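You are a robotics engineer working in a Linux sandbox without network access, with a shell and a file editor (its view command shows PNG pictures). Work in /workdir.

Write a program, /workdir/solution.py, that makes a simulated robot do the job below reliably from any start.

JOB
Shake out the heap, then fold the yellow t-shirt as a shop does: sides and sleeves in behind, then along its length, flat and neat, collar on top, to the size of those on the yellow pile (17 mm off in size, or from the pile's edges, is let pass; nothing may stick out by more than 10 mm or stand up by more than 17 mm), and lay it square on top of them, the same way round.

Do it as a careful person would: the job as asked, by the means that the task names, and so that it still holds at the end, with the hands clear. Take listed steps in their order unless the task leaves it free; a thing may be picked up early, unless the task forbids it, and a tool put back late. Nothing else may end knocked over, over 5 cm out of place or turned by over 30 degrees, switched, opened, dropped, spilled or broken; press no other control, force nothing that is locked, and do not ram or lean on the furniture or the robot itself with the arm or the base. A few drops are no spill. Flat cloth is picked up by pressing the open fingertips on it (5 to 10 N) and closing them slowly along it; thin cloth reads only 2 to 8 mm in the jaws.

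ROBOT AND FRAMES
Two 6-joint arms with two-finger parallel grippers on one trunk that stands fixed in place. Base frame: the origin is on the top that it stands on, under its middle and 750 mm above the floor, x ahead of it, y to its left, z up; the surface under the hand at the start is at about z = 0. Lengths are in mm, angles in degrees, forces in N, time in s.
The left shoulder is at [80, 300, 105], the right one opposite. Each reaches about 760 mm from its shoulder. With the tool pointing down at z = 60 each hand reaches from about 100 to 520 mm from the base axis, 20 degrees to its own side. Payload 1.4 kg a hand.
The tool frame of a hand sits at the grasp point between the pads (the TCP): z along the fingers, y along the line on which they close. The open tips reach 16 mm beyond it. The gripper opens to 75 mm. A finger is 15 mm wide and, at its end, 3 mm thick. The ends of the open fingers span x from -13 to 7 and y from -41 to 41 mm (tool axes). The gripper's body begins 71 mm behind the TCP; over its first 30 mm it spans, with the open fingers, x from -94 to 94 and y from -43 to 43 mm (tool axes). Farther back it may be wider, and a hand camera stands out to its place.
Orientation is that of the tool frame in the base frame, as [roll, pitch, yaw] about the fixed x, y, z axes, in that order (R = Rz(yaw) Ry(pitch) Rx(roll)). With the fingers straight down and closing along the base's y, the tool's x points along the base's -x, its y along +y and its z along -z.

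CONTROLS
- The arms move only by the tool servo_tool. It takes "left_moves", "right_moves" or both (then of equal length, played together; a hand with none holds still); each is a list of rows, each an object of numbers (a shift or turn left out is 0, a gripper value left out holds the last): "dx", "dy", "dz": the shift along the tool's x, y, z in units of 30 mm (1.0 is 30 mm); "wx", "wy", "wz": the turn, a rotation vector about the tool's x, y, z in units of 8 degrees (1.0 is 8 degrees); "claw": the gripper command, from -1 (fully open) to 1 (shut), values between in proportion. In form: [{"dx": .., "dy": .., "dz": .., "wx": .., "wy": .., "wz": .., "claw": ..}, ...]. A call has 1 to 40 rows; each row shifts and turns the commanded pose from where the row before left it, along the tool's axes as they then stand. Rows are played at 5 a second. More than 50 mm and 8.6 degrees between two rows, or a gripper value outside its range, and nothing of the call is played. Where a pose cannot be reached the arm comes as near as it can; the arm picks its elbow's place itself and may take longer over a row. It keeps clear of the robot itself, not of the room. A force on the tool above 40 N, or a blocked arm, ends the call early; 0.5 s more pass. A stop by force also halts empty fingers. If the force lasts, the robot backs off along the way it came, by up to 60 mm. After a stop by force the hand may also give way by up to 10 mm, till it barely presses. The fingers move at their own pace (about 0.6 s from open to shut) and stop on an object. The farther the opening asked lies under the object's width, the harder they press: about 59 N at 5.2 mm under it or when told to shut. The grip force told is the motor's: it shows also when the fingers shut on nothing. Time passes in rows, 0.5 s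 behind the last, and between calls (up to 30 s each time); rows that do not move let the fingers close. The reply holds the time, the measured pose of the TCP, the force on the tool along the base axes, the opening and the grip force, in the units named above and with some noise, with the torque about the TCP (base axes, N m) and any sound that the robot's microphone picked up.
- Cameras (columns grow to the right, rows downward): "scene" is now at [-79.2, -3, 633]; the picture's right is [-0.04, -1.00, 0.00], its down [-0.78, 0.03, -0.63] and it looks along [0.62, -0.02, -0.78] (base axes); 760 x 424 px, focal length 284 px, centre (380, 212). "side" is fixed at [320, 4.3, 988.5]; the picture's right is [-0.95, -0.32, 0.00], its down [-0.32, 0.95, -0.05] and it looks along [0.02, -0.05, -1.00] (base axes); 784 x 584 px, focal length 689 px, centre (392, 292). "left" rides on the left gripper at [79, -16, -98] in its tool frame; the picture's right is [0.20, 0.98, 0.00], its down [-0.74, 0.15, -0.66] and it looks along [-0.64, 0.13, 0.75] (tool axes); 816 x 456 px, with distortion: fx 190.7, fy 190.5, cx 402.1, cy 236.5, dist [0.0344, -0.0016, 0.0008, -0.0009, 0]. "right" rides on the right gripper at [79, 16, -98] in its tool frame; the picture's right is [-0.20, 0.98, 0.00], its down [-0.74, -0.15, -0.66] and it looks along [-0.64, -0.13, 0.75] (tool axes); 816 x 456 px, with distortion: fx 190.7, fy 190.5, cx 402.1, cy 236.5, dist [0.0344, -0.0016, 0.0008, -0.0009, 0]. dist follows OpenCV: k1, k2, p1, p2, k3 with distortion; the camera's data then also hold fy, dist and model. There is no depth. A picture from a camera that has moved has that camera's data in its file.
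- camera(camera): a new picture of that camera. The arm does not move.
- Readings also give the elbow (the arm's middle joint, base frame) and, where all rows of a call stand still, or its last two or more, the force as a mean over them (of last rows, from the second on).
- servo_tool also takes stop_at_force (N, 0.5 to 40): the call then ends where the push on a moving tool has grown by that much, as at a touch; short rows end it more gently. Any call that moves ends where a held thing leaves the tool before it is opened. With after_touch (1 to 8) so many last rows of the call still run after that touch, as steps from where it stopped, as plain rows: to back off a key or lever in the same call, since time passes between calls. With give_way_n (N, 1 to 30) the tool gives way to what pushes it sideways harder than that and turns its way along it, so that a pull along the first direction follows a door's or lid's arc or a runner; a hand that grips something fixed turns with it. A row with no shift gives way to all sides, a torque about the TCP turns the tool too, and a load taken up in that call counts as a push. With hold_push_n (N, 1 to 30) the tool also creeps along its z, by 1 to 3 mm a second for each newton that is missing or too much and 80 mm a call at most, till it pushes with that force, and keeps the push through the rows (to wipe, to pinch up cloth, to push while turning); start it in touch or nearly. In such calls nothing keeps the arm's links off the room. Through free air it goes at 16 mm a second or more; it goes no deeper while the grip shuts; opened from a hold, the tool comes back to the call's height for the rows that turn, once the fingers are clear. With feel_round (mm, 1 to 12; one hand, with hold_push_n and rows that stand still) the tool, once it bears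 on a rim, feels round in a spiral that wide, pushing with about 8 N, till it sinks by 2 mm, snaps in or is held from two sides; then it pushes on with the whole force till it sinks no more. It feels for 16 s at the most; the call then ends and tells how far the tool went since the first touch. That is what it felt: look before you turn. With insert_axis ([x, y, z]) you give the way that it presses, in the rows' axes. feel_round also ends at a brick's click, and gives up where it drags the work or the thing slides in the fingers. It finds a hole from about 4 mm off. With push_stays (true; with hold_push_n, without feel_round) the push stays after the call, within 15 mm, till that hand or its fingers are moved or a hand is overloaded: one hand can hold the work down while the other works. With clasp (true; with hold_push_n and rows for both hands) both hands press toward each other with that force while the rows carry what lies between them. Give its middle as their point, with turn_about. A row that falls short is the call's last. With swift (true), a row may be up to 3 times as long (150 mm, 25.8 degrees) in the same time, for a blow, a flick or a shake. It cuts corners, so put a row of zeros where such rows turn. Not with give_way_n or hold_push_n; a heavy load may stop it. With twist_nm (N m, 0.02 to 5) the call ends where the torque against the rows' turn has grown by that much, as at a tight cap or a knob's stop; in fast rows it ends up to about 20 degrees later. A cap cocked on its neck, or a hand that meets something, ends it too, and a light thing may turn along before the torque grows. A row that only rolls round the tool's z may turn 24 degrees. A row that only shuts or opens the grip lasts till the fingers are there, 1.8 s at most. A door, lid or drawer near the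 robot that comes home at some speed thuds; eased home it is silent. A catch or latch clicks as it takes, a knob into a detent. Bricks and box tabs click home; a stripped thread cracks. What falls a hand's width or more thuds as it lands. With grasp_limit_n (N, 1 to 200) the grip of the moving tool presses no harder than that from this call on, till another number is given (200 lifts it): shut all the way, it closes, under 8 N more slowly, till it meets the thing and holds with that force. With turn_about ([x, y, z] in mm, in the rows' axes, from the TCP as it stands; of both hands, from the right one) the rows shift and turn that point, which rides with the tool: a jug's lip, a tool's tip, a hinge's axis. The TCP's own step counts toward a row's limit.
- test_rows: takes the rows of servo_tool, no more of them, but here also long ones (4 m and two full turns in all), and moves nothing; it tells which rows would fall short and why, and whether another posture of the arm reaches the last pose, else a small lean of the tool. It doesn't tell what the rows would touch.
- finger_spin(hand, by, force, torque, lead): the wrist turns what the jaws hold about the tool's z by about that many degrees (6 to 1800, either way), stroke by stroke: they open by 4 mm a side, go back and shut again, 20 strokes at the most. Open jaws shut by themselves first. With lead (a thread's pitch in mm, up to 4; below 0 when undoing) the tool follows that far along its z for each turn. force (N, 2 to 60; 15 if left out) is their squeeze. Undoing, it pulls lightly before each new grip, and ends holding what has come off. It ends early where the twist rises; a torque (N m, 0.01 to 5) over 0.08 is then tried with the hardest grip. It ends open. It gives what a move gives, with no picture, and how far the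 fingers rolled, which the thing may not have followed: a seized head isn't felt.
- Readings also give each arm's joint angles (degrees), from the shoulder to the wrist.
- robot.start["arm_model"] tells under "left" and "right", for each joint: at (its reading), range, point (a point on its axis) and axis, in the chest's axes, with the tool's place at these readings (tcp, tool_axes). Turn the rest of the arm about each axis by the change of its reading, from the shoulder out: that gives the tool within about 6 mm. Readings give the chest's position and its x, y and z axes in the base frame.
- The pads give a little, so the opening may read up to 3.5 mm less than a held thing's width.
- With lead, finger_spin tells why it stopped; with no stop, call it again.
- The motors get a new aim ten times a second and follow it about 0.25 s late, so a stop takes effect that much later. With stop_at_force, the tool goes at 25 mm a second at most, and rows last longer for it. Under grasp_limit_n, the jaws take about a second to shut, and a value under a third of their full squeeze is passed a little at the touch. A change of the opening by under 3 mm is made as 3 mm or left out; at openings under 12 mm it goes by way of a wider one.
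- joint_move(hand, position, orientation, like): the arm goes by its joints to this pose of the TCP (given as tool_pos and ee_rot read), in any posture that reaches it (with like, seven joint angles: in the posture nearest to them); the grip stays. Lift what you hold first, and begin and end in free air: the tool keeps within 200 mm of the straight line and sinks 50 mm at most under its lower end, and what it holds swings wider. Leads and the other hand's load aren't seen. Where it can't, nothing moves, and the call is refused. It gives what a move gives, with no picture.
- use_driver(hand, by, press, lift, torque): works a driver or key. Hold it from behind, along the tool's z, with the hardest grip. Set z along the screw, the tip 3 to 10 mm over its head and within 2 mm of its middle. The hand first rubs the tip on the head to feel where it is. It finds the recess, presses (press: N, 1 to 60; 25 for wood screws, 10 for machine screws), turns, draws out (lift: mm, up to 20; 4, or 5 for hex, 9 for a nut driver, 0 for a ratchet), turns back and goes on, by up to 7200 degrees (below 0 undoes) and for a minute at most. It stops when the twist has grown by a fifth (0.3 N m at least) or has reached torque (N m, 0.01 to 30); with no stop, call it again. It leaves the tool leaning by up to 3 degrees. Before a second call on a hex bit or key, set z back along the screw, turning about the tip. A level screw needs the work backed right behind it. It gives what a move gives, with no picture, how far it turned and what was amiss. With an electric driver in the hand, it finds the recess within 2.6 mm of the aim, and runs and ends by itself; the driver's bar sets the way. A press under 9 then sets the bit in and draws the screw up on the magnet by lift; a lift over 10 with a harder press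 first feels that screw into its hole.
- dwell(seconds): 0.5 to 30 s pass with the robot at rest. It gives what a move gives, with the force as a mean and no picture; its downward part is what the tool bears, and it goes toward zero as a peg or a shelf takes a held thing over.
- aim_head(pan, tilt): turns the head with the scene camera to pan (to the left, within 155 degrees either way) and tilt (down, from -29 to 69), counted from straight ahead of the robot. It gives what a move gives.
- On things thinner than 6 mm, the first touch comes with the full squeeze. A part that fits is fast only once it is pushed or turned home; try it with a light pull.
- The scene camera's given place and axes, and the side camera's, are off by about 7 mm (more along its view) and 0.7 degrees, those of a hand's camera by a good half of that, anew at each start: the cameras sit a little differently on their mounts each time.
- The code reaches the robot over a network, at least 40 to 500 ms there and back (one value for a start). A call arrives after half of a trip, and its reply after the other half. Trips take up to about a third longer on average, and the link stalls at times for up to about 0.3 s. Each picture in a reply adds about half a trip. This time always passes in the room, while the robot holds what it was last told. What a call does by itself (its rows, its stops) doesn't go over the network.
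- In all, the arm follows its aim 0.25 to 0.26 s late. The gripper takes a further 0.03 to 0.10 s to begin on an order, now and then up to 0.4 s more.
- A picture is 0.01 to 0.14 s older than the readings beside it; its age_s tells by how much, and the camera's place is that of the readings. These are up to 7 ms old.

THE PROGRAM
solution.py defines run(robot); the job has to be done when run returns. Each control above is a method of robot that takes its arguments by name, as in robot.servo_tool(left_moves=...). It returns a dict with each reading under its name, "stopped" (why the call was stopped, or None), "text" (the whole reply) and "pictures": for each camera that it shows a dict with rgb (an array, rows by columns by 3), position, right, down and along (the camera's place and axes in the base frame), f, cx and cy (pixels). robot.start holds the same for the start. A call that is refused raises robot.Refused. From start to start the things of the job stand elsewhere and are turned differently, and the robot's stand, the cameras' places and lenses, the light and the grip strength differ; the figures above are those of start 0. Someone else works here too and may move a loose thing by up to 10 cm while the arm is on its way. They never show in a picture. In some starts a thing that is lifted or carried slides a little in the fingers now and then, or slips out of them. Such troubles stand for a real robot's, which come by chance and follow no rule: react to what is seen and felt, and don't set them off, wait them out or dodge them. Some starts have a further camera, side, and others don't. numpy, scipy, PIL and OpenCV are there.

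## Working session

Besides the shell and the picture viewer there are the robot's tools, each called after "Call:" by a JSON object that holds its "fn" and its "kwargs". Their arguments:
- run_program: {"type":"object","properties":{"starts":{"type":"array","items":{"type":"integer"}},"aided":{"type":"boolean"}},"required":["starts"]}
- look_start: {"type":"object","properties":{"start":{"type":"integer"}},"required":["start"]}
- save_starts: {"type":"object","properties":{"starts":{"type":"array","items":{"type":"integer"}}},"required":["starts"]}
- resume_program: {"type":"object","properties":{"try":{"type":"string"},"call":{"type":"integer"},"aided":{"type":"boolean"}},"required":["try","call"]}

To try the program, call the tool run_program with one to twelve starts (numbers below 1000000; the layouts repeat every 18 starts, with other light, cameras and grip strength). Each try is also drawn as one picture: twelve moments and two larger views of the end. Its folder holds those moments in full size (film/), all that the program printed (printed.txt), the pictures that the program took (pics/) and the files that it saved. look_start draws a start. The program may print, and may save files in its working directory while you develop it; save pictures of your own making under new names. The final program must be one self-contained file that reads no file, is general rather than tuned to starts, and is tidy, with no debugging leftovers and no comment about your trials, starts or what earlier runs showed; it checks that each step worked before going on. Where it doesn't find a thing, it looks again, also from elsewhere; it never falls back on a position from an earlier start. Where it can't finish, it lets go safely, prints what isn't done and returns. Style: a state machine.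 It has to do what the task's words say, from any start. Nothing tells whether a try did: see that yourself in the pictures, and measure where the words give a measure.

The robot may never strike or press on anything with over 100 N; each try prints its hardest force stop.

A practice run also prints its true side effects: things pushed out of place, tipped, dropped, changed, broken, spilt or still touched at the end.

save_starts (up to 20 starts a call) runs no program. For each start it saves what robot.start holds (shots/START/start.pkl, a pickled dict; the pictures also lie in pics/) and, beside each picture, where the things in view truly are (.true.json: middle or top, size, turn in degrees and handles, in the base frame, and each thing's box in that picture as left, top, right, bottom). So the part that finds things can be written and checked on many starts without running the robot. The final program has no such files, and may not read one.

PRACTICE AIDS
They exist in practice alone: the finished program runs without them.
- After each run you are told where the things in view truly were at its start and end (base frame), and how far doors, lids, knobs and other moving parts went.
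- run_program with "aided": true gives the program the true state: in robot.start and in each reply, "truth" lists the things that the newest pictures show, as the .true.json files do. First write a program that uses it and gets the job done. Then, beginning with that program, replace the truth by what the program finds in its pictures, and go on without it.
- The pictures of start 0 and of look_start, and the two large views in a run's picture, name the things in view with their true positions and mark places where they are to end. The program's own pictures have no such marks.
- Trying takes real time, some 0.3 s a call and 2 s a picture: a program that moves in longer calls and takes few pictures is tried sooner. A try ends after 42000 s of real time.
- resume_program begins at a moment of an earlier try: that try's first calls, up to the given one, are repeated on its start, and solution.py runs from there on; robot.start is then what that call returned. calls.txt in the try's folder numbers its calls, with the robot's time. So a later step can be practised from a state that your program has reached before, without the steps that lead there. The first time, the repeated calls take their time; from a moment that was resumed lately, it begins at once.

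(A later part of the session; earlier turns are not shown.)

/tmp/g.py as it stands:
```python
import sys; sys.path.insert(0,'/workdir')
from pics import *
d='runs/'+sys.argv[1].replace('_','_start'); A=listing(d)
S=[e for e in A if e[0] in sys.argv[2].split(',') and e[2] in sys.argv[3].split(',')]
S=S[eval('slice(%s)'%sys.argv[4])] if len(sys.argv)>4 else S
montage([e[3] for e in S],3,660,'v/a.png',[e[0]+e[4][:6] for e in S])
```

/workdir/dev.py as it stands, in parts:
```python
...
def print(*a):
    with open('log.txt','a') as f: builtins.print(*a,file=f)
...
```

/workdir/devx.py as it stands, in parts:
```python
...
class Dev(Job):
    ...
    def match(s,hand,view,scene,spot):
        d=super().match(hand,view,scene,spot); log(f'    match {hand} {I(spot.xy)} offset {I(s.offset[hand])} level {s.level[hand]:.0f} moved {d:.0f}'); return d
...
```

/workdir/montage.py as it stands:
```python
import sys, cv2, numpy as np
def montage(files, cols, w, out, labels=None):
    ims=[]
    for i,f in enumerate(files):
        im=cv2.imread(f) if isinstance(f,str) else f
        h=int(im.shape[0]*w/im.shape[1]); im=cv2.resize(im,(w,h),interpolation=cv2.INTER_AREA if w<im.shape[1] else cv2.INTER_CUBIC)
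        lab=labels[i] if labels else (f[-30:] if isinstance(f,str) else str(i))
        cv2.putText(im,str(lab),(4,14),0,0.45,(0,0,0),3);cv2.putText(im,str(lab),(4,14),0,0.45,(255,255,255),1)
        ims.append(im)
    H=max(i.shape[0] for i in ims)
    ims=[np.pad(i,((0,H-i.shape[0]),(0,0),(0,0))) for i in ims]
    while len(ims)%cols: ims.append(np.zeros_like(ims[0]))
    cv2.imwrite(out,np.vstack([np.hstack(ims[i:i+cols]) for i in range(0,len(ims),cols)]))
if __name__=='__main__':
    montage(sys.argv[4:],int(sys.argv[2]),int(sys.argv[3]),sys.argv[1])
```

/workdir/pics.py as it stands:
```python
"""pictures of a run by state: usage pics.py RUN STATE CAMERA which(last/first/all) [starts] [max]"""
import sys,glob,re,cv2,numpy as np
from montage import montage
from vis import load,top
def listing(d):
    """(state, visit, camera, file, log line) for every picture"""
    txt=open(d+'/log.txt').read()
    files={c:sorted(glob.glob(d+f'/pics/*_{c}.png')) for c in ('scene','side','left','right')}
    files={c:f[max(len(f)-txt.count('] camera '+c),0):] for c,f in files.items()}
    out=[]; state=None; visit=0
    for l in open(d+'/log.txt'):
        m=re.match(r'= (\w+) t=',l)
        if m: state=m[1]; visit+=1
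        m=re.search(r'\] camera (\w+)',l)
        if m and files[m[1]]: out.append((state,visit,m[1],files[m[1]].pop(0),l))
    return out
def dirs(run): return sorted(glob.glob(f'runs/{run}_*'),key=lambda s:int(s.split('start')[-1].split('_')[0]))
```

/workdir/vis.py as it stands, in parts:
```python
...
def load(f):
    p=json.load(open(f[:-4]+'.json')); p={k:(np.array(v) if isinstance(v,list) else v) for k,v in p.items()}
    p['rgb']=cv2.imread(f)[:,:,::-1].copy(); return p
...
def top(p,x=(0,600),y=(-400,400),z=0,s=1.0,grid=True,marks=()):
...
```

View /workdir/v/a.png

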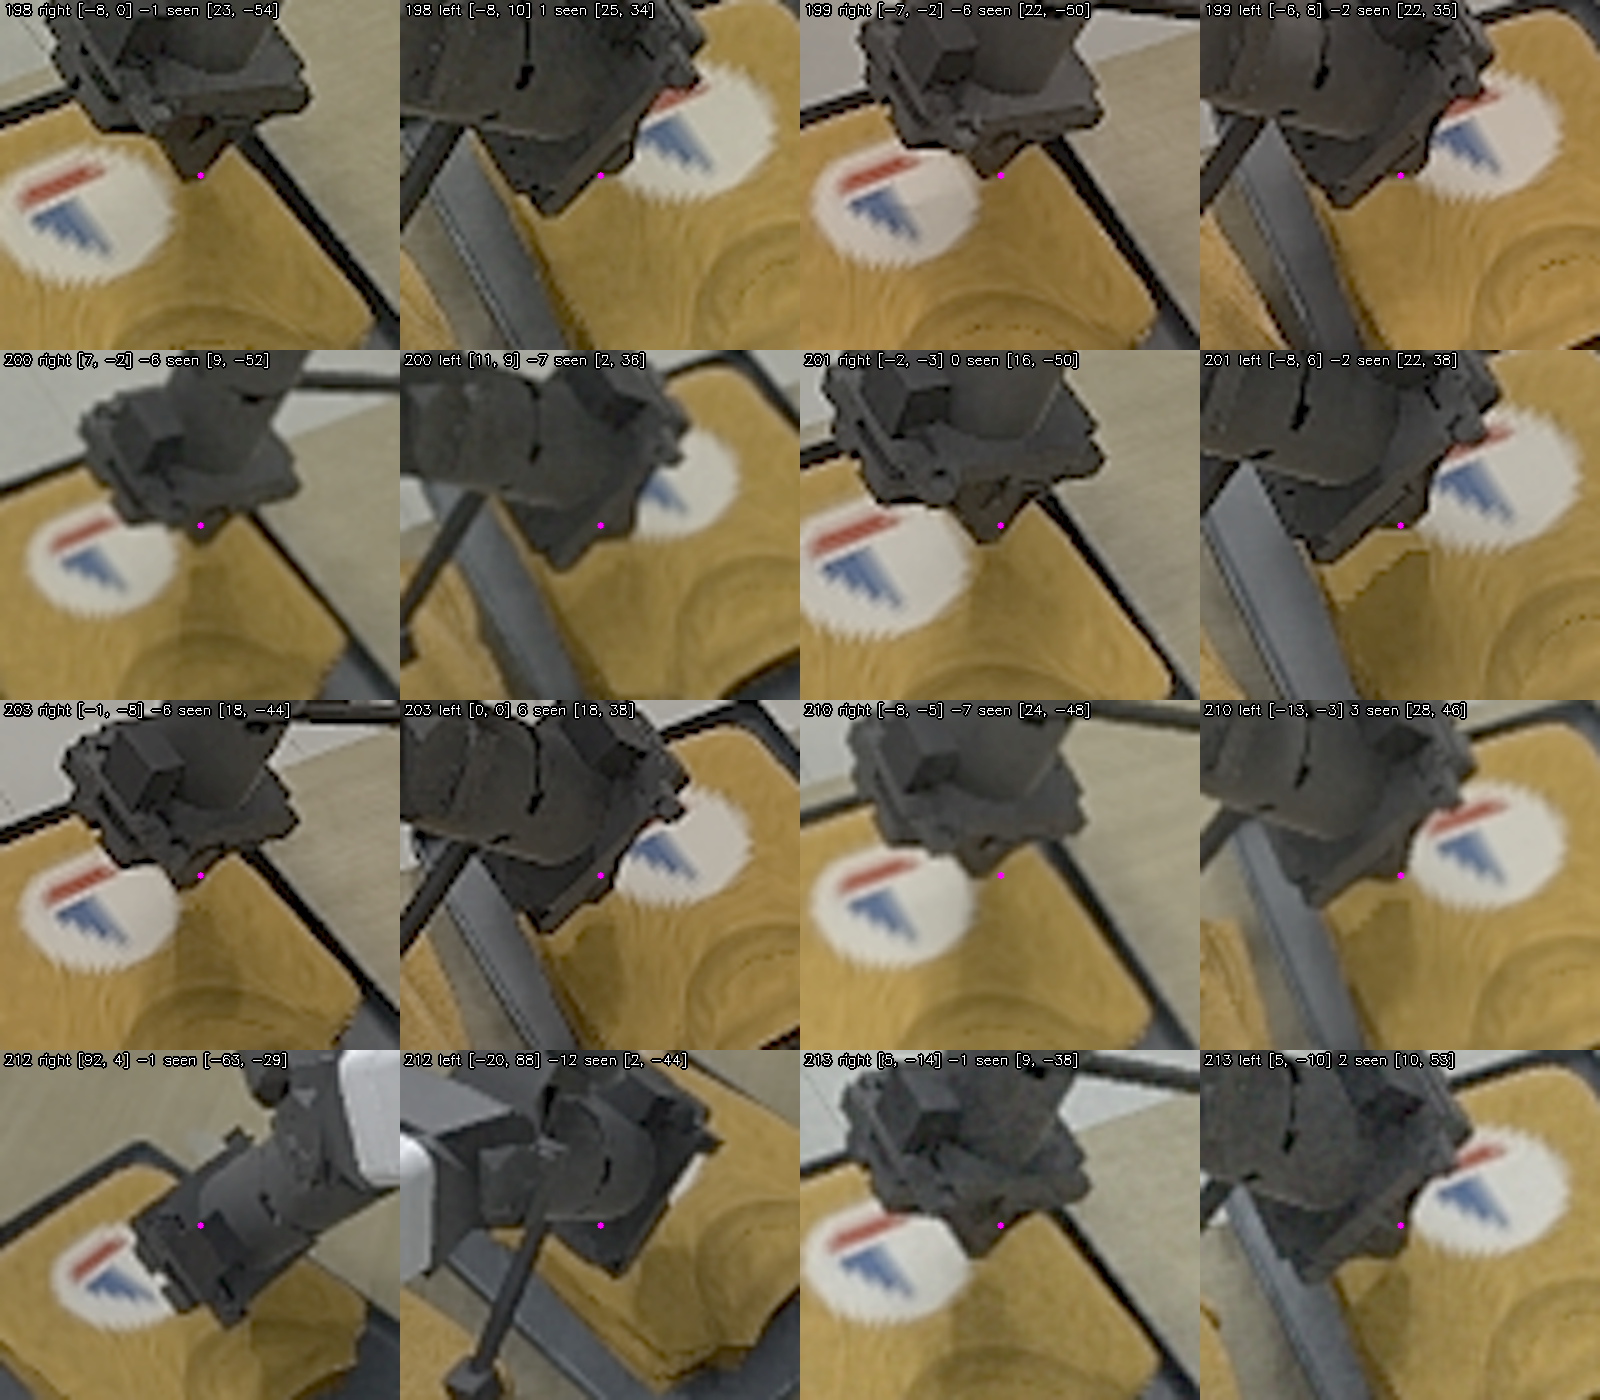

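```bash
cd /workdir; n=$(grep -n "TROUBLE" runs/065_start208/log.txt | head -1 | cut -d: -f1); sed -n "$((n-22)),$((n+22))p" runs/065_start208/log.txt | cut -c1-330; python /tmp/g.py 065_208 trade,hang scene,side -7,-1
```

```text
=   hem half 133
 #149 [3697s t=314.8]    | l27 [422,139,488] e[2,-1,-2] a[82,0,-90] F[-3,3,-7] g2.6/51 | r27 [420,-138,487] e[0,2,-3] a[82,0,90] F[0,2,2] g2.3/11
 #150 [3716s t=316.4]    | l4 [422,137,490] e[2,-3,0] a[82,0,-90] F[0,0,-1] g2.6/51 | r4 [424,-137,489] e[4,3,-1] a[82,0,90] F[0,0,-2] g2.3/10
 #151 [3729s t=317.8] aim_head  
 #152 [3732s t=] camera scene  [[513,128,157],[477,-31,40],[522,-131,259],[429,134,493]] n[447,-106,458] open 0.16 top 497.0
=   hang area 83k print 5076 at [-24, 348] depths [308, 362, 407, 413, 404, 389] half 140 tilt/dep/w/over/mid [20, 396, 192, 41, -63]
= choose_regrip t=317.8 #152
= trade t=317.8 #152
 #153 [3778s t=321.5]    | l12 [352,65,437] e[2,0,-3] a[55,-44,-39] F[1,-1,2] g2.6/51 | r12 [352,-64,514] e[2,1,-6] a[68,55,39] F[-2,0,-6] g2.0/8
 #154 [3807s t=323.2]    | l4 [348,64,430] e[-2,-1,-10] a[55,-44,-39] F[0,0,-2] g2.6/50 | r4 [354,-69,515] e[4,-4,-5] a[68,55,39] F[-2,0,-1] g2.0/8
 #155 [3811s t=] camera scene  [[442,24,110],[378,13,69],[362,6,287],[350,57,420]] n[368,-47,485] open 0.12 top 497.0
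=   hang area 38k print 0 at None depths [0, 234, 393, 396, 369, 0] half 140 tilt/dep/w/over/mid [40, 317, 126, 46, -204]
= exp one-vert
 #156 [3850s t=326.4]    | l6 [344,70,449] e[-6,5,9] a[55,-44,-39] F[-1,3,-3] g2.6/51 | r6 [341,-70,530] e[-9,-5,10] a[68,55,39] F[-1,-3,-4] g2.0/8
 #157 [3853s t=] camera scene  [[411,21,116],[376,3,71],[376,17,294],[348,61,433]] n[361,-47,493] open 0.12 top 505.0
=   hang area 44k print 0 at None depths [0, 349, 400, 394, 379, 0] half 140 tilt/dep/w/over/mid [26, 362, 132, 23, -142]
= exp one-side
 #158 [3885s t=329.4]    | l9 [358,71,436] e[8,6,-4] a[55,-44,-39] F[2,0,1] g2.6/51 | r9 [351,-62,512] e[1,3,-8] a[68,55,39] F[0,0,-1] g2.0/8
 #159 [3888s t=] camera scene  [[430,75,105],[425,-11,57],[399,24,283],[360,63,426]] n[368,-43,480] open 0.12 top 493.0
=   hang area 53k print 0 at None depths [0, 382, 427, 421, 403, 0] half 140 tilt/dep/w/over/mid [26, 384, 144, 31, -143]
 #160 [3942s t=334.4]   stopped in row 15 (right hand): the held thing left the tool; the commanded pose is now the measured one | l29 [426,-78,187] e[96,-398,-43] a[26,2,4] F[1,0,0] g45.2/0 | r29 [425,-208,268] e[0,2,2] a[33,8,14] F[0,-1,1] g0.3/0
   >> stopped in row 15 (right hand): the held thing left the tool; the commanded pose is now the measured one
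= TROUBLE Trouble a move ended short of its goal | line ['take_lowest', 'take_lowest', 'move', 'play']
= untwist t=334.4 #160
 #161 [3953s t=335.7]    | l3 [426,-78,187] e[0,0,0] a[26,-27,-46] F[-1,0,0] g45.2/0
= hang t=335.7 #161
 #162 [3957s t=341.2]    | l22 [331,318,230] e[1,-2,0] a[26,2,4] F[0,0,1] g45.2/0 | r22 [332,-24,549] e[2,-4,-1] a[65,67,46] F[-1,-1,-4] g0.3/0
 #163 [3958s t=342.9]    | r4 [328,-17,551] e[-2,3,1] a[65,67,46] F[0,-1,-2] g0.3/0
 #164 [3958s t=] camera scene  [[366,20,2],[317,-9,8],[484,-146,8],[454,-40,8]] n[417,-253,26] open 0.35 top 78.0
= TROUBLE Trouble no cloth hangs from the hand | line ['take_lowest', 'look_at_hanging', 'look_at_hanging', 'hanging']
= untwist t=342.9 #164
 #165 [3959s t=344.6]    | l3 [331,318,230] e[1,-2,0] a[26,2,4] F[0,-1,0] g45.2/0
= hang t=344.6 #165
 #166 [3962s t=349.8]    | l21 [331,318,230] e[1,-2,0] a[26,2,4] F[0,0,0] g45.2/0 | r21 [333,-21,549] e[3,-1,-1] a[65,67,46] F[1,2,4] g0.3/0
 #167 [3963s t=351.6]    | r4 [332,-27,557] e[2,-7,7] a[65,67,46] F[-1,-1,-3] g0.3/0
 #168 [3964s t=] camera scene  [[366,20,2],[317,-9,8],[484,-146,8],[454,-40,8]] n[417,-253,26] open 0.35 top 78.0
= TROUBLE Trouble no cloth hangs from the hand | line ['take_lowest', 'look_at_hanging', 'look_at_hanging', 'hanging']
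= untwist t=351.6 #168
 #169 [3965s t=353.4]    | l3 [331,318,230] e[1,-2,0] a[26,2,4] F[1,0,0] g45.2/0
= hang t=353.4 #169
 #170 [3968s t=358.4]    | l21 [331,318,230] e[1,-2,0] a[26,2,4] F[0,0,0] g45.2/0 | r21 [332,-21,548] e[2,-1,-2] a[65,67,46] F[1,-1,-3] g0.3/0
 #171 [3969s t=360.1]    | r4 [331,-24,555] e[1,-4,5] a[65,67,46] F[0,-1,-2] g0.3/0
 #172 [3969s t=] camera scene  [[366,20,2],[317,-9,8],[484,-146,8],[454,-40,8]] n[417,-253,26] open 0.35 top 78.0
= TROUBLE Trouble no cloth hangs from the hand | line ['take_lowest', 'look_at_hanging', 'look_at_hanging', 'hanging']
= untwist t=360.1 #172
```

View /workdir/v/a.png

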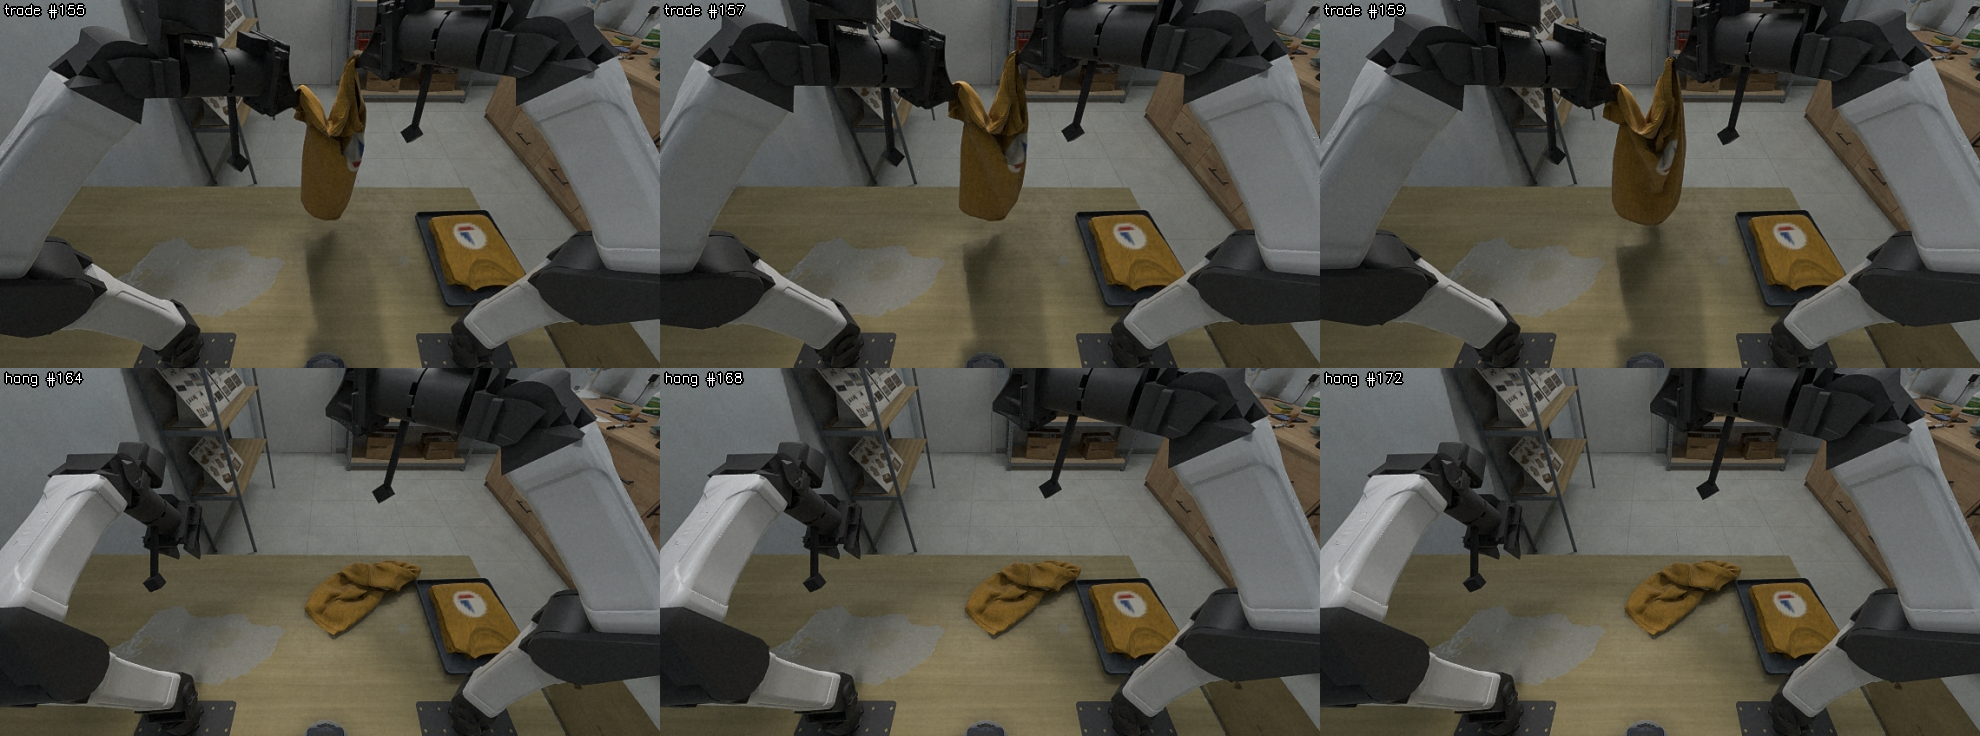

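```bash
cd /workdir; sed -n '/ #144 /,/ #149 /p' runs/065_start208/log.txt | cut -c1-250; cat > /tmp/weak.py <<'EOF'
import glob,re
tot=0;weak=0
for f in sorted(glob.glob('/workdir/runs/06[2-5]*/log.txt')):
    L=open(f).read().split('\n'); last={'l':(75,0),'r':(75,0)}; t0=0; st=''
    for l in L:
        m=re.match(r'= (\w+) t=',l)
        if m: st=m[1]
        t=re.search(r't=([\d.]+)\]',l)
        if not t: continue
        t=float(t[1])
        for h,g,F in re.findall(r'\| ([lr])\d+ .*? g([\d.]+)/(\d+)',l):
            g=float(g);F=int(F)
            if last[h][0]>12 and g<10 and 'tray' not in st:
                tot+=1
                if F<30: weak+=1; print(f[14:26],st,l[:6],h,g,F,'dur',round(t-t0,1))
            last[h]=(g,F)
        if 'left the tool' in l: print('   LOST',f[14:26],st,l[:60])
        t0=t
print(tot,weak)
EOF
python /tmp/weak.py | tail -70
```

```text
 #144 [3470s t=294.6]    | l20 [183,-69,55] e[2,0,3] a[5,-2,-20] F[0,-1,1] g34.5/0 | r20 [433,-152,52] e[0,1,0] a[4,-3,140] F[-3,-2,0] g33.6/0
 #145 [3471s t=] camera left 
 #146 [3472s t=] camera right 
    match left [190, -69] offset [-6, -12] level 3 moved 12
    match right [440, -157] offset [-2, -4] level 3 moved 11
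 #147 [3486s t=297.4]    | l6 [187,-82,24] e[3,-1,18] a[5,-2,-20] F[0,-3,9] g34.5/0 | r6 [444,-160,24] e[5,1,19] a[4,-3,140] F[0,2,10] g33.3/0
    match left [190, -69] offset [-6, -12] level 5 moved 0
    match right [440, -157] offset [0, -6] level 6 moved 2
 #148 [3608s t=308.4]    | l3 [186,-79,24] e[4,1,16] a[5,-2,-20] F[2,1,7] g4.1/6 | r3 [447,-159,24] e[13,4,17] a[4,-3,140] F[0,0,5] g2.6/12
=   hem half 133
 #149 [3697s t=314.8]    | l27 [422,139,488] e[2,-1,-2] a[82,0,-90] F[-3,3,-7] g2.6/51 | r27 [420,-138,487] e[0,2,-3] a[82,0,90] F[0,2,2] g2.3/11
065_start199 stack  #257  l 7.7 18 dur 7.4
065_start199 stack  #257  r 7.3 12 dur 7.4
065_start200 hang  #30 [ r 4.9 10 dur 6.9
065_start200 take_hem  #62 [ l 2.6 21 dur 11.0
065_start200 take_hem  #62 [ r 2.6 13 dur 11.0
065_start200 stack  #168  l 7.5 15 dur 7.5
065_start200 stack  #168  r 6.7 16 dur 7.5
065_start200 clear_pile  #190  r 7.0 12 dur 15.6
065_start201 grab_heap  #25 [ l 7.0 25 dur 9.2
065_start201 hang  #55 [ l 4.6 8 dur 6.7
065_start201 trade  #124  l 3.3 16 dur 6.6
065_start201 take_hem  #180  r 5.7 6 dur 10.9
065_start201 take_hem  #194  r 3.3 8 dur 10.9
065_start201 fold_length  #234  r 3.5 7 dur 11.5
065_start201 stack  #290  l 6.8 17 dur 7.2
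065_start201 clear_pile  #312  r 7.9 15 dur 10.5
065_start202 grab_heap  #25 [ l 6.1 29 dur 9.0
065_start202 hang  #40 [ r 6.5 18 dur 6.7
065_start202 hang  #55 [ l 6.1 12 dur 6.6
065_start202 trade  #89 [ l 5.8 6 dur 6.2
065_start202 hang  #123  l 6.1 12 dur 6.5
065_start202 hang  #138  r 6.8 12 dur 6.7
065_start202 trade  #171  l 5.8 8 dur 6.6
065_start202 hang  #203  l 4.3 7 dur 6.7
065_start202 trade  #237  r 5.5 6 dur 6.8
065_start202 take_hem  #288  l 5.2 6 dur 6.4
065_start202 fold_side  #317  l 4.0 9 dur 7.1
065_start202 fold_side  #317  r 2.9 9 dur 7.1
065_start202 fold_side  #328  r 3.1 9 dur 10.9
065_start203 grab_heap  #25 [ l 8.2 18 dur 13.9
065_start203 trade  #122  r 5.5 12 dur 6.7
065_start203 trade  #173  l 4.7 7 dur 6.8
065_start203 take_hem  #260  r 4.7 7 dur 10.9
065_start203 fold_side  #286  l 3.1 6 dur 6.6
065_start203 fold_side  #286  r 3.1 7 dur 6.6
065_start203 stack  #351  l 7.8 12 dur 7.3
065_start203 stack  #351  r 7.8 20 dur 7.3
065_start208 grab_heap  #38 [ l 7.2 15 dur 14.0
065_start208 hang  #53 [ r 4.9 8 dur 6.8
065_start208 hang  #68 [ l 4.9 9 dur 6.8
065_start208 take_hem  #148  l 4.1 6 dur 11.0
065_start208 take_hem  #148  r 2.6 12 dur 11.0
   LOST 065_start208 trade  #160 [3942s t=334.4]   stopped in row 15 (right hand): the 
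065_start209 grab_heap  #25 [ l 6.5 12 dur 9.7
065_start209 hang  #42 [ r 6.5 10 dur 6.8
065_start209 trade  #125  r 6.1 14 dur 6.8
065_start209 take_hem  #158  r 3.1 14 dur 11.5
065_start210 grab_heap  #25 [ l 7.4 20 dur 13.7
065_start210 hang  #40 [ r 4.3 6 dur 6.5
065_start210 hang  #55 [ l 3.5 15 dur 6.6
065_start210 stack  #224  l 7.8 15 dur 7.0
065_start210 stack  #224  r 7.4 25 dur 7.0
065_start210 clear_pile  #246  r 6.6 10 dur 14.8
065_start212 hang  #40 [ r 5.2 15 dur 6.9
065_start212 hang  #70 [ r 4.5 8 dur 7.2
065_start212 trade  #104  l 4.7 10 dur 6.8
065_start212 trade  #140  r 4.9 16 dur 7.0
065_start212 fold_side  #186  r 4.7 7 dur 6.5
065_start212 fold_side  #197  r 3.1 9 dur 11.5
065_start212 fold_length  #210  l 5.2 10 dur 7.6
065_start213 grab_heap  #25 [ l 6.0 9 dur 9.0
065_start213 hang  #57 [ l 4.3 11 dur 6.6
065_start213 trade  #92 [ r 5.3 10 dur 6.6
065_start213 take_hem  #113  l 5.8 6 dur 10.9
065_start213 trade  #163  r 6.2 10 dur 6.5
065_start213 fold_side  #195  l 4.1 8 dur 10.9
065_start213 fold_side  #206  r 3.8 10 dur 6.4
065_start213 stack  #278  l 7.0 26 dur 7.2
065_start213 stack  #278  r 7.7 20 dur 7.2
627 245
```

```bash
cd /workdir; for s in 197 209; do n=$(grep -n "= fold_side" runs/065_start$s/log.txt | tail -1 | cut -d: -f1); sed -n "$n,+30p" runs/065_start$s/log.txt | grep -v "camera [lr]" | cut -c1-200; done; cat > /tmp/t.py <<'EOF'
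import sys; sys.path.insert(0,'/workdir')
from pics import *
ims=[];lab=[]
for n in sys.argv[1].split(','):
    A=listing('runs/'+n.replace('_','_start'))
    S=[e for e in A if e[0] in sys.argv[2].split(',') and e[2] in sys.argv[3].split(',')]
    S=S[eval('slice(%s)'%sys.argv[4])] if len(sys.argv)>4 else S
    ims+=[np.clip(top(load(e[3]),(60,620),(-280,280),4,1.0)*1.2,0,255).astype(np.uint8) for e in S]; lab+=[n[4:]+e[0]+e[4][:6] for e in S]
montage(ims,6,330,'v/a.png',lab)
EOF
python /tmp/t.py 065_197,065_209 fold_side scene 0,6
```

```text
= fold_side t=326.2 #154
 #155 [3863s t=] camera scene  [[136,-161,9],[132,29,29],[447,74,5],[496,-129,24]] n[527,35,-25] open 0.71 top 33.0
 #156 [3867s t=332.2]    | l20 [178,-144,47] e[1,0,1] a[19,-3,-15] F[1,2,0] g28.5/0 | r20 [434,-142,56] e[-1,-1,0] a[27,13,25] F[-3,-2,-2] g30.8/0
    match right [450, -150] offset [-12, 4] level 6 moved 5
    match left [169, -156] offset [15, 8] level -3 moved 9
 #159 [3894s t=335.6]    | l6 [184,-150,21] e[0,-1,24] a[19,-3,-15] F[0,-2,10] g28.5/1 | r6 [445,-142,25] e[7,4,17] a[27,13,25] F[-1,0,5] g28.1/0
    match right [450, -150] offset [-10, 4] level 6 moved 2
    match left [169, -156] offset [10, 8] level 1 moved 4
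 #160 [4046s t=347.2]    | l4 [186,-149,20] e[1,-2,19] a[19,-3,-15] F[-2,1,6] g0.4/2 | r4 [444,-140,25] e[13,9,17] a[27,13,25] F[0,0,3] g4.7/6
=   retry the fingers hold too little
 #161 [4066s t=349.1]    | l6 [185,-147,66] e[0,0,0] a[19,-3,-15] F[0,4,-2] g30.4/0 | r6 [430,-148,70] e[-1,0,-3] a[36,16,-15] F[-2,-1,-1] g29.6/0
 #162 [4069s t=352.3]    | l12 [329,319,231] e[-1,-1,1] a[26,2,4] F[-4,-1,-4] g30.4/0 | r12 [330,-321,228] e[0,-1,-2] a[26,-2,-4] F[-1,0,-2] g29.6/0
 #163 [4069s t=] camera scene  [[145,-170,11],[134,28,29],[447,73,5],[500,-130,22]] n[524,38,-28] open 0.7 top 33.0
=   retry no clear way for the arm
 #164 [4072s t=355.0]    | l3 [331,320,295] e[1,0,0] a[34,2,4] F[1,-1,2] g30.4/0 | r3 [329,-320,295] e[-1,0,0] a[34,-2,-4] F[-1,0,-3] g29.6/0
 #165 [4072s t=356.1]    | l2 [330,320,230] e[0,0,0] a[26,2,4] F[2,0,3] g30.4/0 | r2 [330,-320,234] e[0,0,4] a[26,-2,-4] F[1,0,2] g29.6/0
 #166 [4073s t=] camera scene  [[145,-170,11],[134,28,29],[447,73,5],[500,-130,22]] n[524,38,-28] open 0.7 top 33.0
=   retry no clear way for the arm
 #167 [4075s t=358.9]    | l3 [328,320,294] e[-2,0,-1] a[34,2,4] F[-1,-1,-3] g30.4/0 | r3 [328,-321,294] e[-2,-1,-1] a[34,-2,-4] F[-2,1,-5] g29.6/0
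 #168 [4076s t=360.0]    | l2 [329,320,229] e[-1,0,-1] a[26,2,4] F[2,0,1] g30.4/0 | r2 [329,-321,232] e[-1,-1,2] a[26,-2,-4] F[3,0,4] g29.6/0
= TROUBLE Blocked no clear way for the arm | line ['take', 'pinch', 'hover', 'move']
 #169 [4077s t=361.5]    | l3 [328,319,294] e[-2,-1,-1] a[34,2,4] F[-3,-1,-4] g30.4/0 | r3 [329,-321,296] e[-1,-1,1] a[34,-2,-4] F[-2,1,-4] g29.6/0
 #170 [4078s t=362.6]    | l2 [330,320,232] e[0,0,2] a[26,2,4] F[2,0,2] g30.4/0 | r2 [330,-320,230] e[0,0,0] a[26,-2,-4] F[2,-1,4] g29.6/0
= park_tray t=362.6 #170
 #171 [4079s t=364.6]    | l5 [272,321,398] e[2,1,-2] a[62,6,5] F[0,-2,-4] g30.4/0 | r5 [270,-318,399] e[0,2,-1] a[62,-6,-5] F[0,0,-1] g29.6/0
 #172 [4080s t=366.4] aim_head  
 #173 [4081s t=] camera scene  [[145,-170,11],[134,28,29],[447,73,5],[500,-130,22]] n[524,38,-28] open 0.7 top 33.0
= grab_heap t=366.4 #173
 #174 [4082s t=367.8]    | l1 [272,321,398] e[2,1,-2] a[62,6,5] F[1,-1,0] g30.4/0 | r1 [270,-318,399] e[0,2,-1] a[62,-6,-5] F[2,-1,-1] g29.6/0
= fold_side t=347.2 #176
 #177 [4396s t=] camera scene  [[142,-162,8],[132,-1,22],[420,36,17],[506,-157,16]] n[556,28,2] open 0.71 top 44.0
 #178 [4399s t=351.6]    | l14 [162,-159,45] e[-1,-2,1] a[-10,-2,24] F[0,0,1] g30.4/0 | r14 [462,-174,63] e[1,-2,5] a[29,6,11] F[0,0,0] g31.0/0
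    match right [471, -186] offset [3, 12] level 9 moved 14
    match left [160, -166] offset [22, 20] level -5 moved 22
 #181 [4420s t=354.6]    | l7 [180,-151,20] e[-3,-5,26] a[-10,-2,24] F[3,-2,9] g30.6/0 | r7 [482,-172,28] e[8,2,17] a[29,6,11] F[-1,1,8] g31.0/0
    match right [471, -186] offset [12, 9] level 8 moved 9
    match left [160, -166] offset [22, 18] level 1 moved 2
 #182 [4432s t=355.6]    | l1 [181,-146,32] e[-2,0,0] a[-10,-2,24] F[-2,5,-1] g30.4/0 | r1 [473,-176,34] e[-1,-2,-5] a[29,6,11] F[1,0,-2] g31.0/0
 #183 [4457s t=357.8]    | l6 [181,-152,21] e[-2,-4,21] a[-10,-2,24] F[3,-4,7] g30.4/0 | r6 [491,-175,28] e[8,2,17] a[29,6,11] F[0,0,6] g31.0/0
 #184 [4485s t=360.1]    | l4 [181,-150,20] e[-4,-5,18] a[-10,-2,24] F[-1,2,4] g0.0/41 | r4 [489,-174,28] e[14,5,18] a[29,6,11] F[0,1,5] g2.9/56
=   retry the fingers hold too little
 #185 [4505s t=361.7]    | l3 [184,-156,21] e[-1,-12,-46] a[-10,-2,24] F[0,1,4] g30.1/0 | r3 [490,-173,31] e[16,6,-44] a[29,6,11] F[-1,0,1] g29.9/0
   >> right hand out of reach,approached as far as the arm can: row 1 (row 1: the arm can't take that pose from this posture; short by 0.0 mm and 4.0 degrees)
 #186 [4517s t=363.1]    | l3 [183,-148,63] e[-1,8,-23] a[-9,-8,24] F[-2,3,-2] g30.1/0 | r3 [475,-179,74] e[-15,-6,-22] a[34,8,11] F[0,0,0] g29.9/0
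 #187 [4521s t=366.4]    | l12 [331,317,238] e[1,-3,8] a[26,2,4] F[-2,-1,-3] g30.1/0 | r12 [318,-326,211] e[-12,-6,-19] a[26,-2,-4] F[0,1,-1] g29.9/0
 #188 [4521s t=] camera scene  [[148,-174,5],[134,-5,21],[421,31,17],[515,-157,12]] n[557,27,2] open 0.71 top 44.0
 #189 [4528s t=371.2]    | l15 [163,-168,31] e[1,10,-20] a[-10,-2,24] F[2,-6,0] g30.1/0 | r15 [456,-190,39] e[-14,-6,-18] a[37,15,22] F[-2,-2,0] g29.9/0
    match right [471, -184] offset [9, 9] level 8 moved 13
    match left [161, -178] offset [26, 2] level 2 moved 26
 #192 [4552s t=374.4]    | l7 [183,-170,20] e[-4,7,20] a[-10,-2,24] F[3,-3,13] g30.1/0 | r7 [489,-173,26] e[9,2,17] a[37,15,22] F[-3,-1,9] g29.9/0
    match right [471, -184] offset [14, 9] level 8 moved 4
    match left [161, -178] offset [26, 3] level 1 moved 2
 #193 [4622s t=381.1]    | l4 [183,-174,20] e[-7,9,20] a[-10,-2,24] F[1,2,11] g1.6/56 | r4 [486,-170,26] e[15,7,17] a[37,15,22] F[0,0,7] g0.0/43
=   retry the fingers hold too little
 #194 [4638s t=382.9]    | l5 [189,-175,42] e[-2,8,-23] a[-8,-7,24] F[1,-4,0] g29.5/0 | r5 [455,-184,52] e[-16,-7,-22] a[32,14,14] F[1,0,-2] g30.4/0
 #195 [4641s t=386.1]    | l12 [329,319,238] e[-1,-1,8] a[26,2,4] F[-2,-1,-4] g29.5/0 | r12 [316,-323,211] e[-14,-3,-19] a[26,-2,-4] F[0,1,-3] g30.4/0
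```

View /workdir/v/a.png

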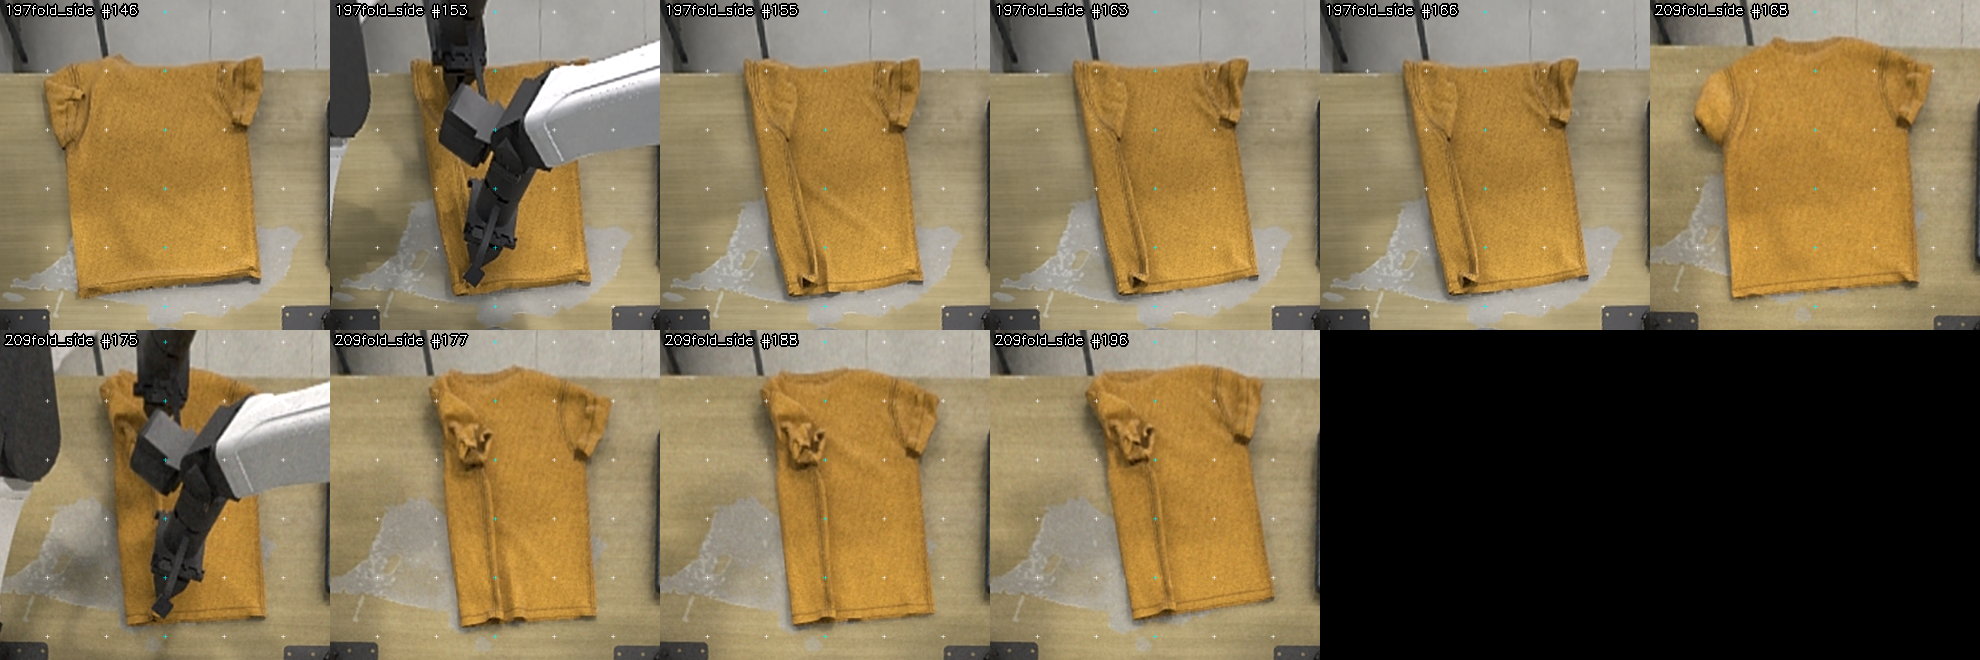

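```bash
cd /workdir; grep -h ">>" runs/06[1-5]*/log.txt | sed -E 's/[0-9.]+/N/g' | cut -c1-260 | sort | uniq -c | sort -rn | head -20; cat /tmp/pstat.py; grep -l joint_move runs/*/log.txt | head
```

```text
      2    >> right hand out of reach,approached as far as the arm can: row N (row N: the arm can't take that pose from this posture; short by N mm and N degrees)
      2    >> left hand out of reach,approached as far as the arm can: row N (row N: the arm would meet the other arm; short by N mm and N degrees)
      1    >> the right upper arm leant on something,up to N N
      1    >> the left forearm leant on something,up to N N / stopped in row N (left hand): the arm was blocked (forearm on something outside); the commanded pose is now the measured one
      1    >> the left forearm leant on something,up to N N
      1    >> stopped in row N (right hand): the held thing left the tool; the commanded pose is now the measured one
      1    >> stopped in row N (left hand): the force on the tool passed its limit at N N (the readings are from after the stop); the commanded pose is now the measured one
import glob,re,collections
st=collections.Counter(); gaps=collections.Counter()
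for f in sorted(glob.glob('runs/0[56]*_start*/log.txt')):
    L=open(f).read().split('\n'); state=None; k=0
    for i,l in enumerate(L):
        m=re.match(r'= (\w+) t=',l)
        if m: state=m[1]; st[state]+=1
        for g,F in re.findall(r'g(\d\.\d)/(\d+)',l):
            if float(g)<1.6: gaps[g]+=1
        if 'retry' in l or 'TROUBLE' in l:
            if int(f[5:8])>=55 and 'edge is not' not in l and 'come open' not in l:
                print(f[5:17],state,l[2:60],re.findall(r'\| (\w)\d+ (\[.*?\]).*?a(\[.*?\]).*?g([\d.]+/\d+)',L[i-1]))
print(st); print(sorted(gaps.items()))
```

```bash
cd /workdir; cat > /tmp/ps2.py <<'EOF'
import glob,re,collections,sys
for run in ('062','063','064','065'):
  S=collections.defaultdict(list)
  for f in sorted(glob.glob(f'/workdir/runs/{run}*/log.txt')):
    L=open(f).read().split('\n'); last={'l':75,'r':75}; st=''; k=0
    for l in L:
        m=re.match(r'= (\w+) t=',l)
        if m:
            k=k+1 if m[1]==st else 0; st=m[1]
        for h,g,F in re.findall(r'\| ([lr])\d+ .*? g([\d.]+)/(\d+)',l):
            g=float(g)
            if last[h]>12 and g<10 and 'tray' not in st: S[(st+(str(k) if st=='fold_side' else ''),h)].append(g)
            last[h]=g
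  print(run)
  for k,v in sorted(S.items()):
    print('  ',k,len(v),'fails',[x for x in v if x<(2.3 if k[0]=='fold_length' else 4.4 if k[0]=='stack' else 1)])
EOF
python /tmp/ps2.py
```

```text
062
   ('fold_length', 'l') 8 fails [1.9, 1.9]
   ('fold_length', 'r') 8 fails []
   ('fold_side0', 'l') 7 fails []
   ('fold_side0', 'r') 7 fails [0.0]
   ('fold_side1', 'l') 6 fails []
   ('fold_side1', 'r') 6 fails []
   ('grab_heap', 'l') 14 fails [0.0, 0.0]
   ('hang', 'l') 17 fails []
   ('hang', 'r') 18 fails []
   ('stack', 'l') 3 fails []
   ('stack', 'r') 3 fails []
   ('take_hem', 'l') 12 fails []
   ('take_hem', 'r') 12 fails []
   ('trade', 'l') 7 fails []
   ('trade', 'r') 17 fails []
063
   ('', 'l') 9 fails [0.0, 0.0, 0.0, 0.0, 0.0, 0.0, 0.0, 0.0, 0.0]
   ('', 'r') 23 fails [0.0, 0.0, 0.0, 0.0, 0.0, 0.0, 0.0, 0.0, 0.0, 0.0]
064
   ('clear_pile', 'r') 1 fails []
   ('fold_length', 'l') 3 fails []
   ('fold_length', 'r') 3 fails []
   ('fold_side0', 'l') 13 fails []
   ('fold_side0', 'r') 13 fails [0.0, 0.0]
   ('fold_side1', 'l') 10 fails [0.0]
   ('fold_side1', 'r') 10 fails []
   ('grab_heap', 'l') 21 fails [0.0, 0.0, 0.0, 0.0, 0.0, 0.0, 0.0, 0.0]
   ('hang', 'l') 27 fails []
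   ('hang', 'r') 27 fails []
   ('sight_pile', 'l') 3 fails [0.0, 0.0, 0.0]
   ('sight_pile', 'r') 3 fails [0.0, 0.0, 0.0]
   ('stack', 'l') 3 fails []
   ('stack', 'r') 3 fails []
   ('take_hem', 'l') 17 fails []
   ('take_hem', 'r') 17 fails [0.0, 0.7]
   ('trade', 'l') 11 fails []
   ('trade', 'r') 29 fails []
065
   ('clear_pile', 'r') 4 fails []
   ('fold_length', 'l') 14 fails [2.2, 2.0]
   ('fold_length', 'r') 14 fails [2.2, 2.0, 1.6, 2.2]
   ('fold_side0', 'l') 11 fails []
   ('fold_side0', 'r') 11 fails []
   ('fold_side1', 'l') 13 fails [0.4, 0.0, 0.0]
   ('fold_side1', 'r') 13 fails [0.0, 0.0]
   ('grab_heap', 'l') 14 fails [0.0, 0.0]
   ('hang', 'l') 15 fails []
   ('hang', 'r') 16 fails []
   ('sight_pile', 'l') 10 fails [0.0, 0.0, 0.0, 0.0, 0.0, 0.0, 0.0, 0.0, 0.0, 0.0]
   ('sight_pile', 'r') 10 fails [0.0, 0.0, 0.0, 0.0, 0.0, 0.0, 0.0, 0.0, 0.0, 0.0]
   ('stack', 'l') 7 fails []
   ('stack', 'r') 7 fails []
   ('take_hem', 'l') 28 fails []
   ('take_hem', 'r') 28 fails []
   ('trade', 'l') 7 fails []
   ('trade', 'r') 14 fails []
```

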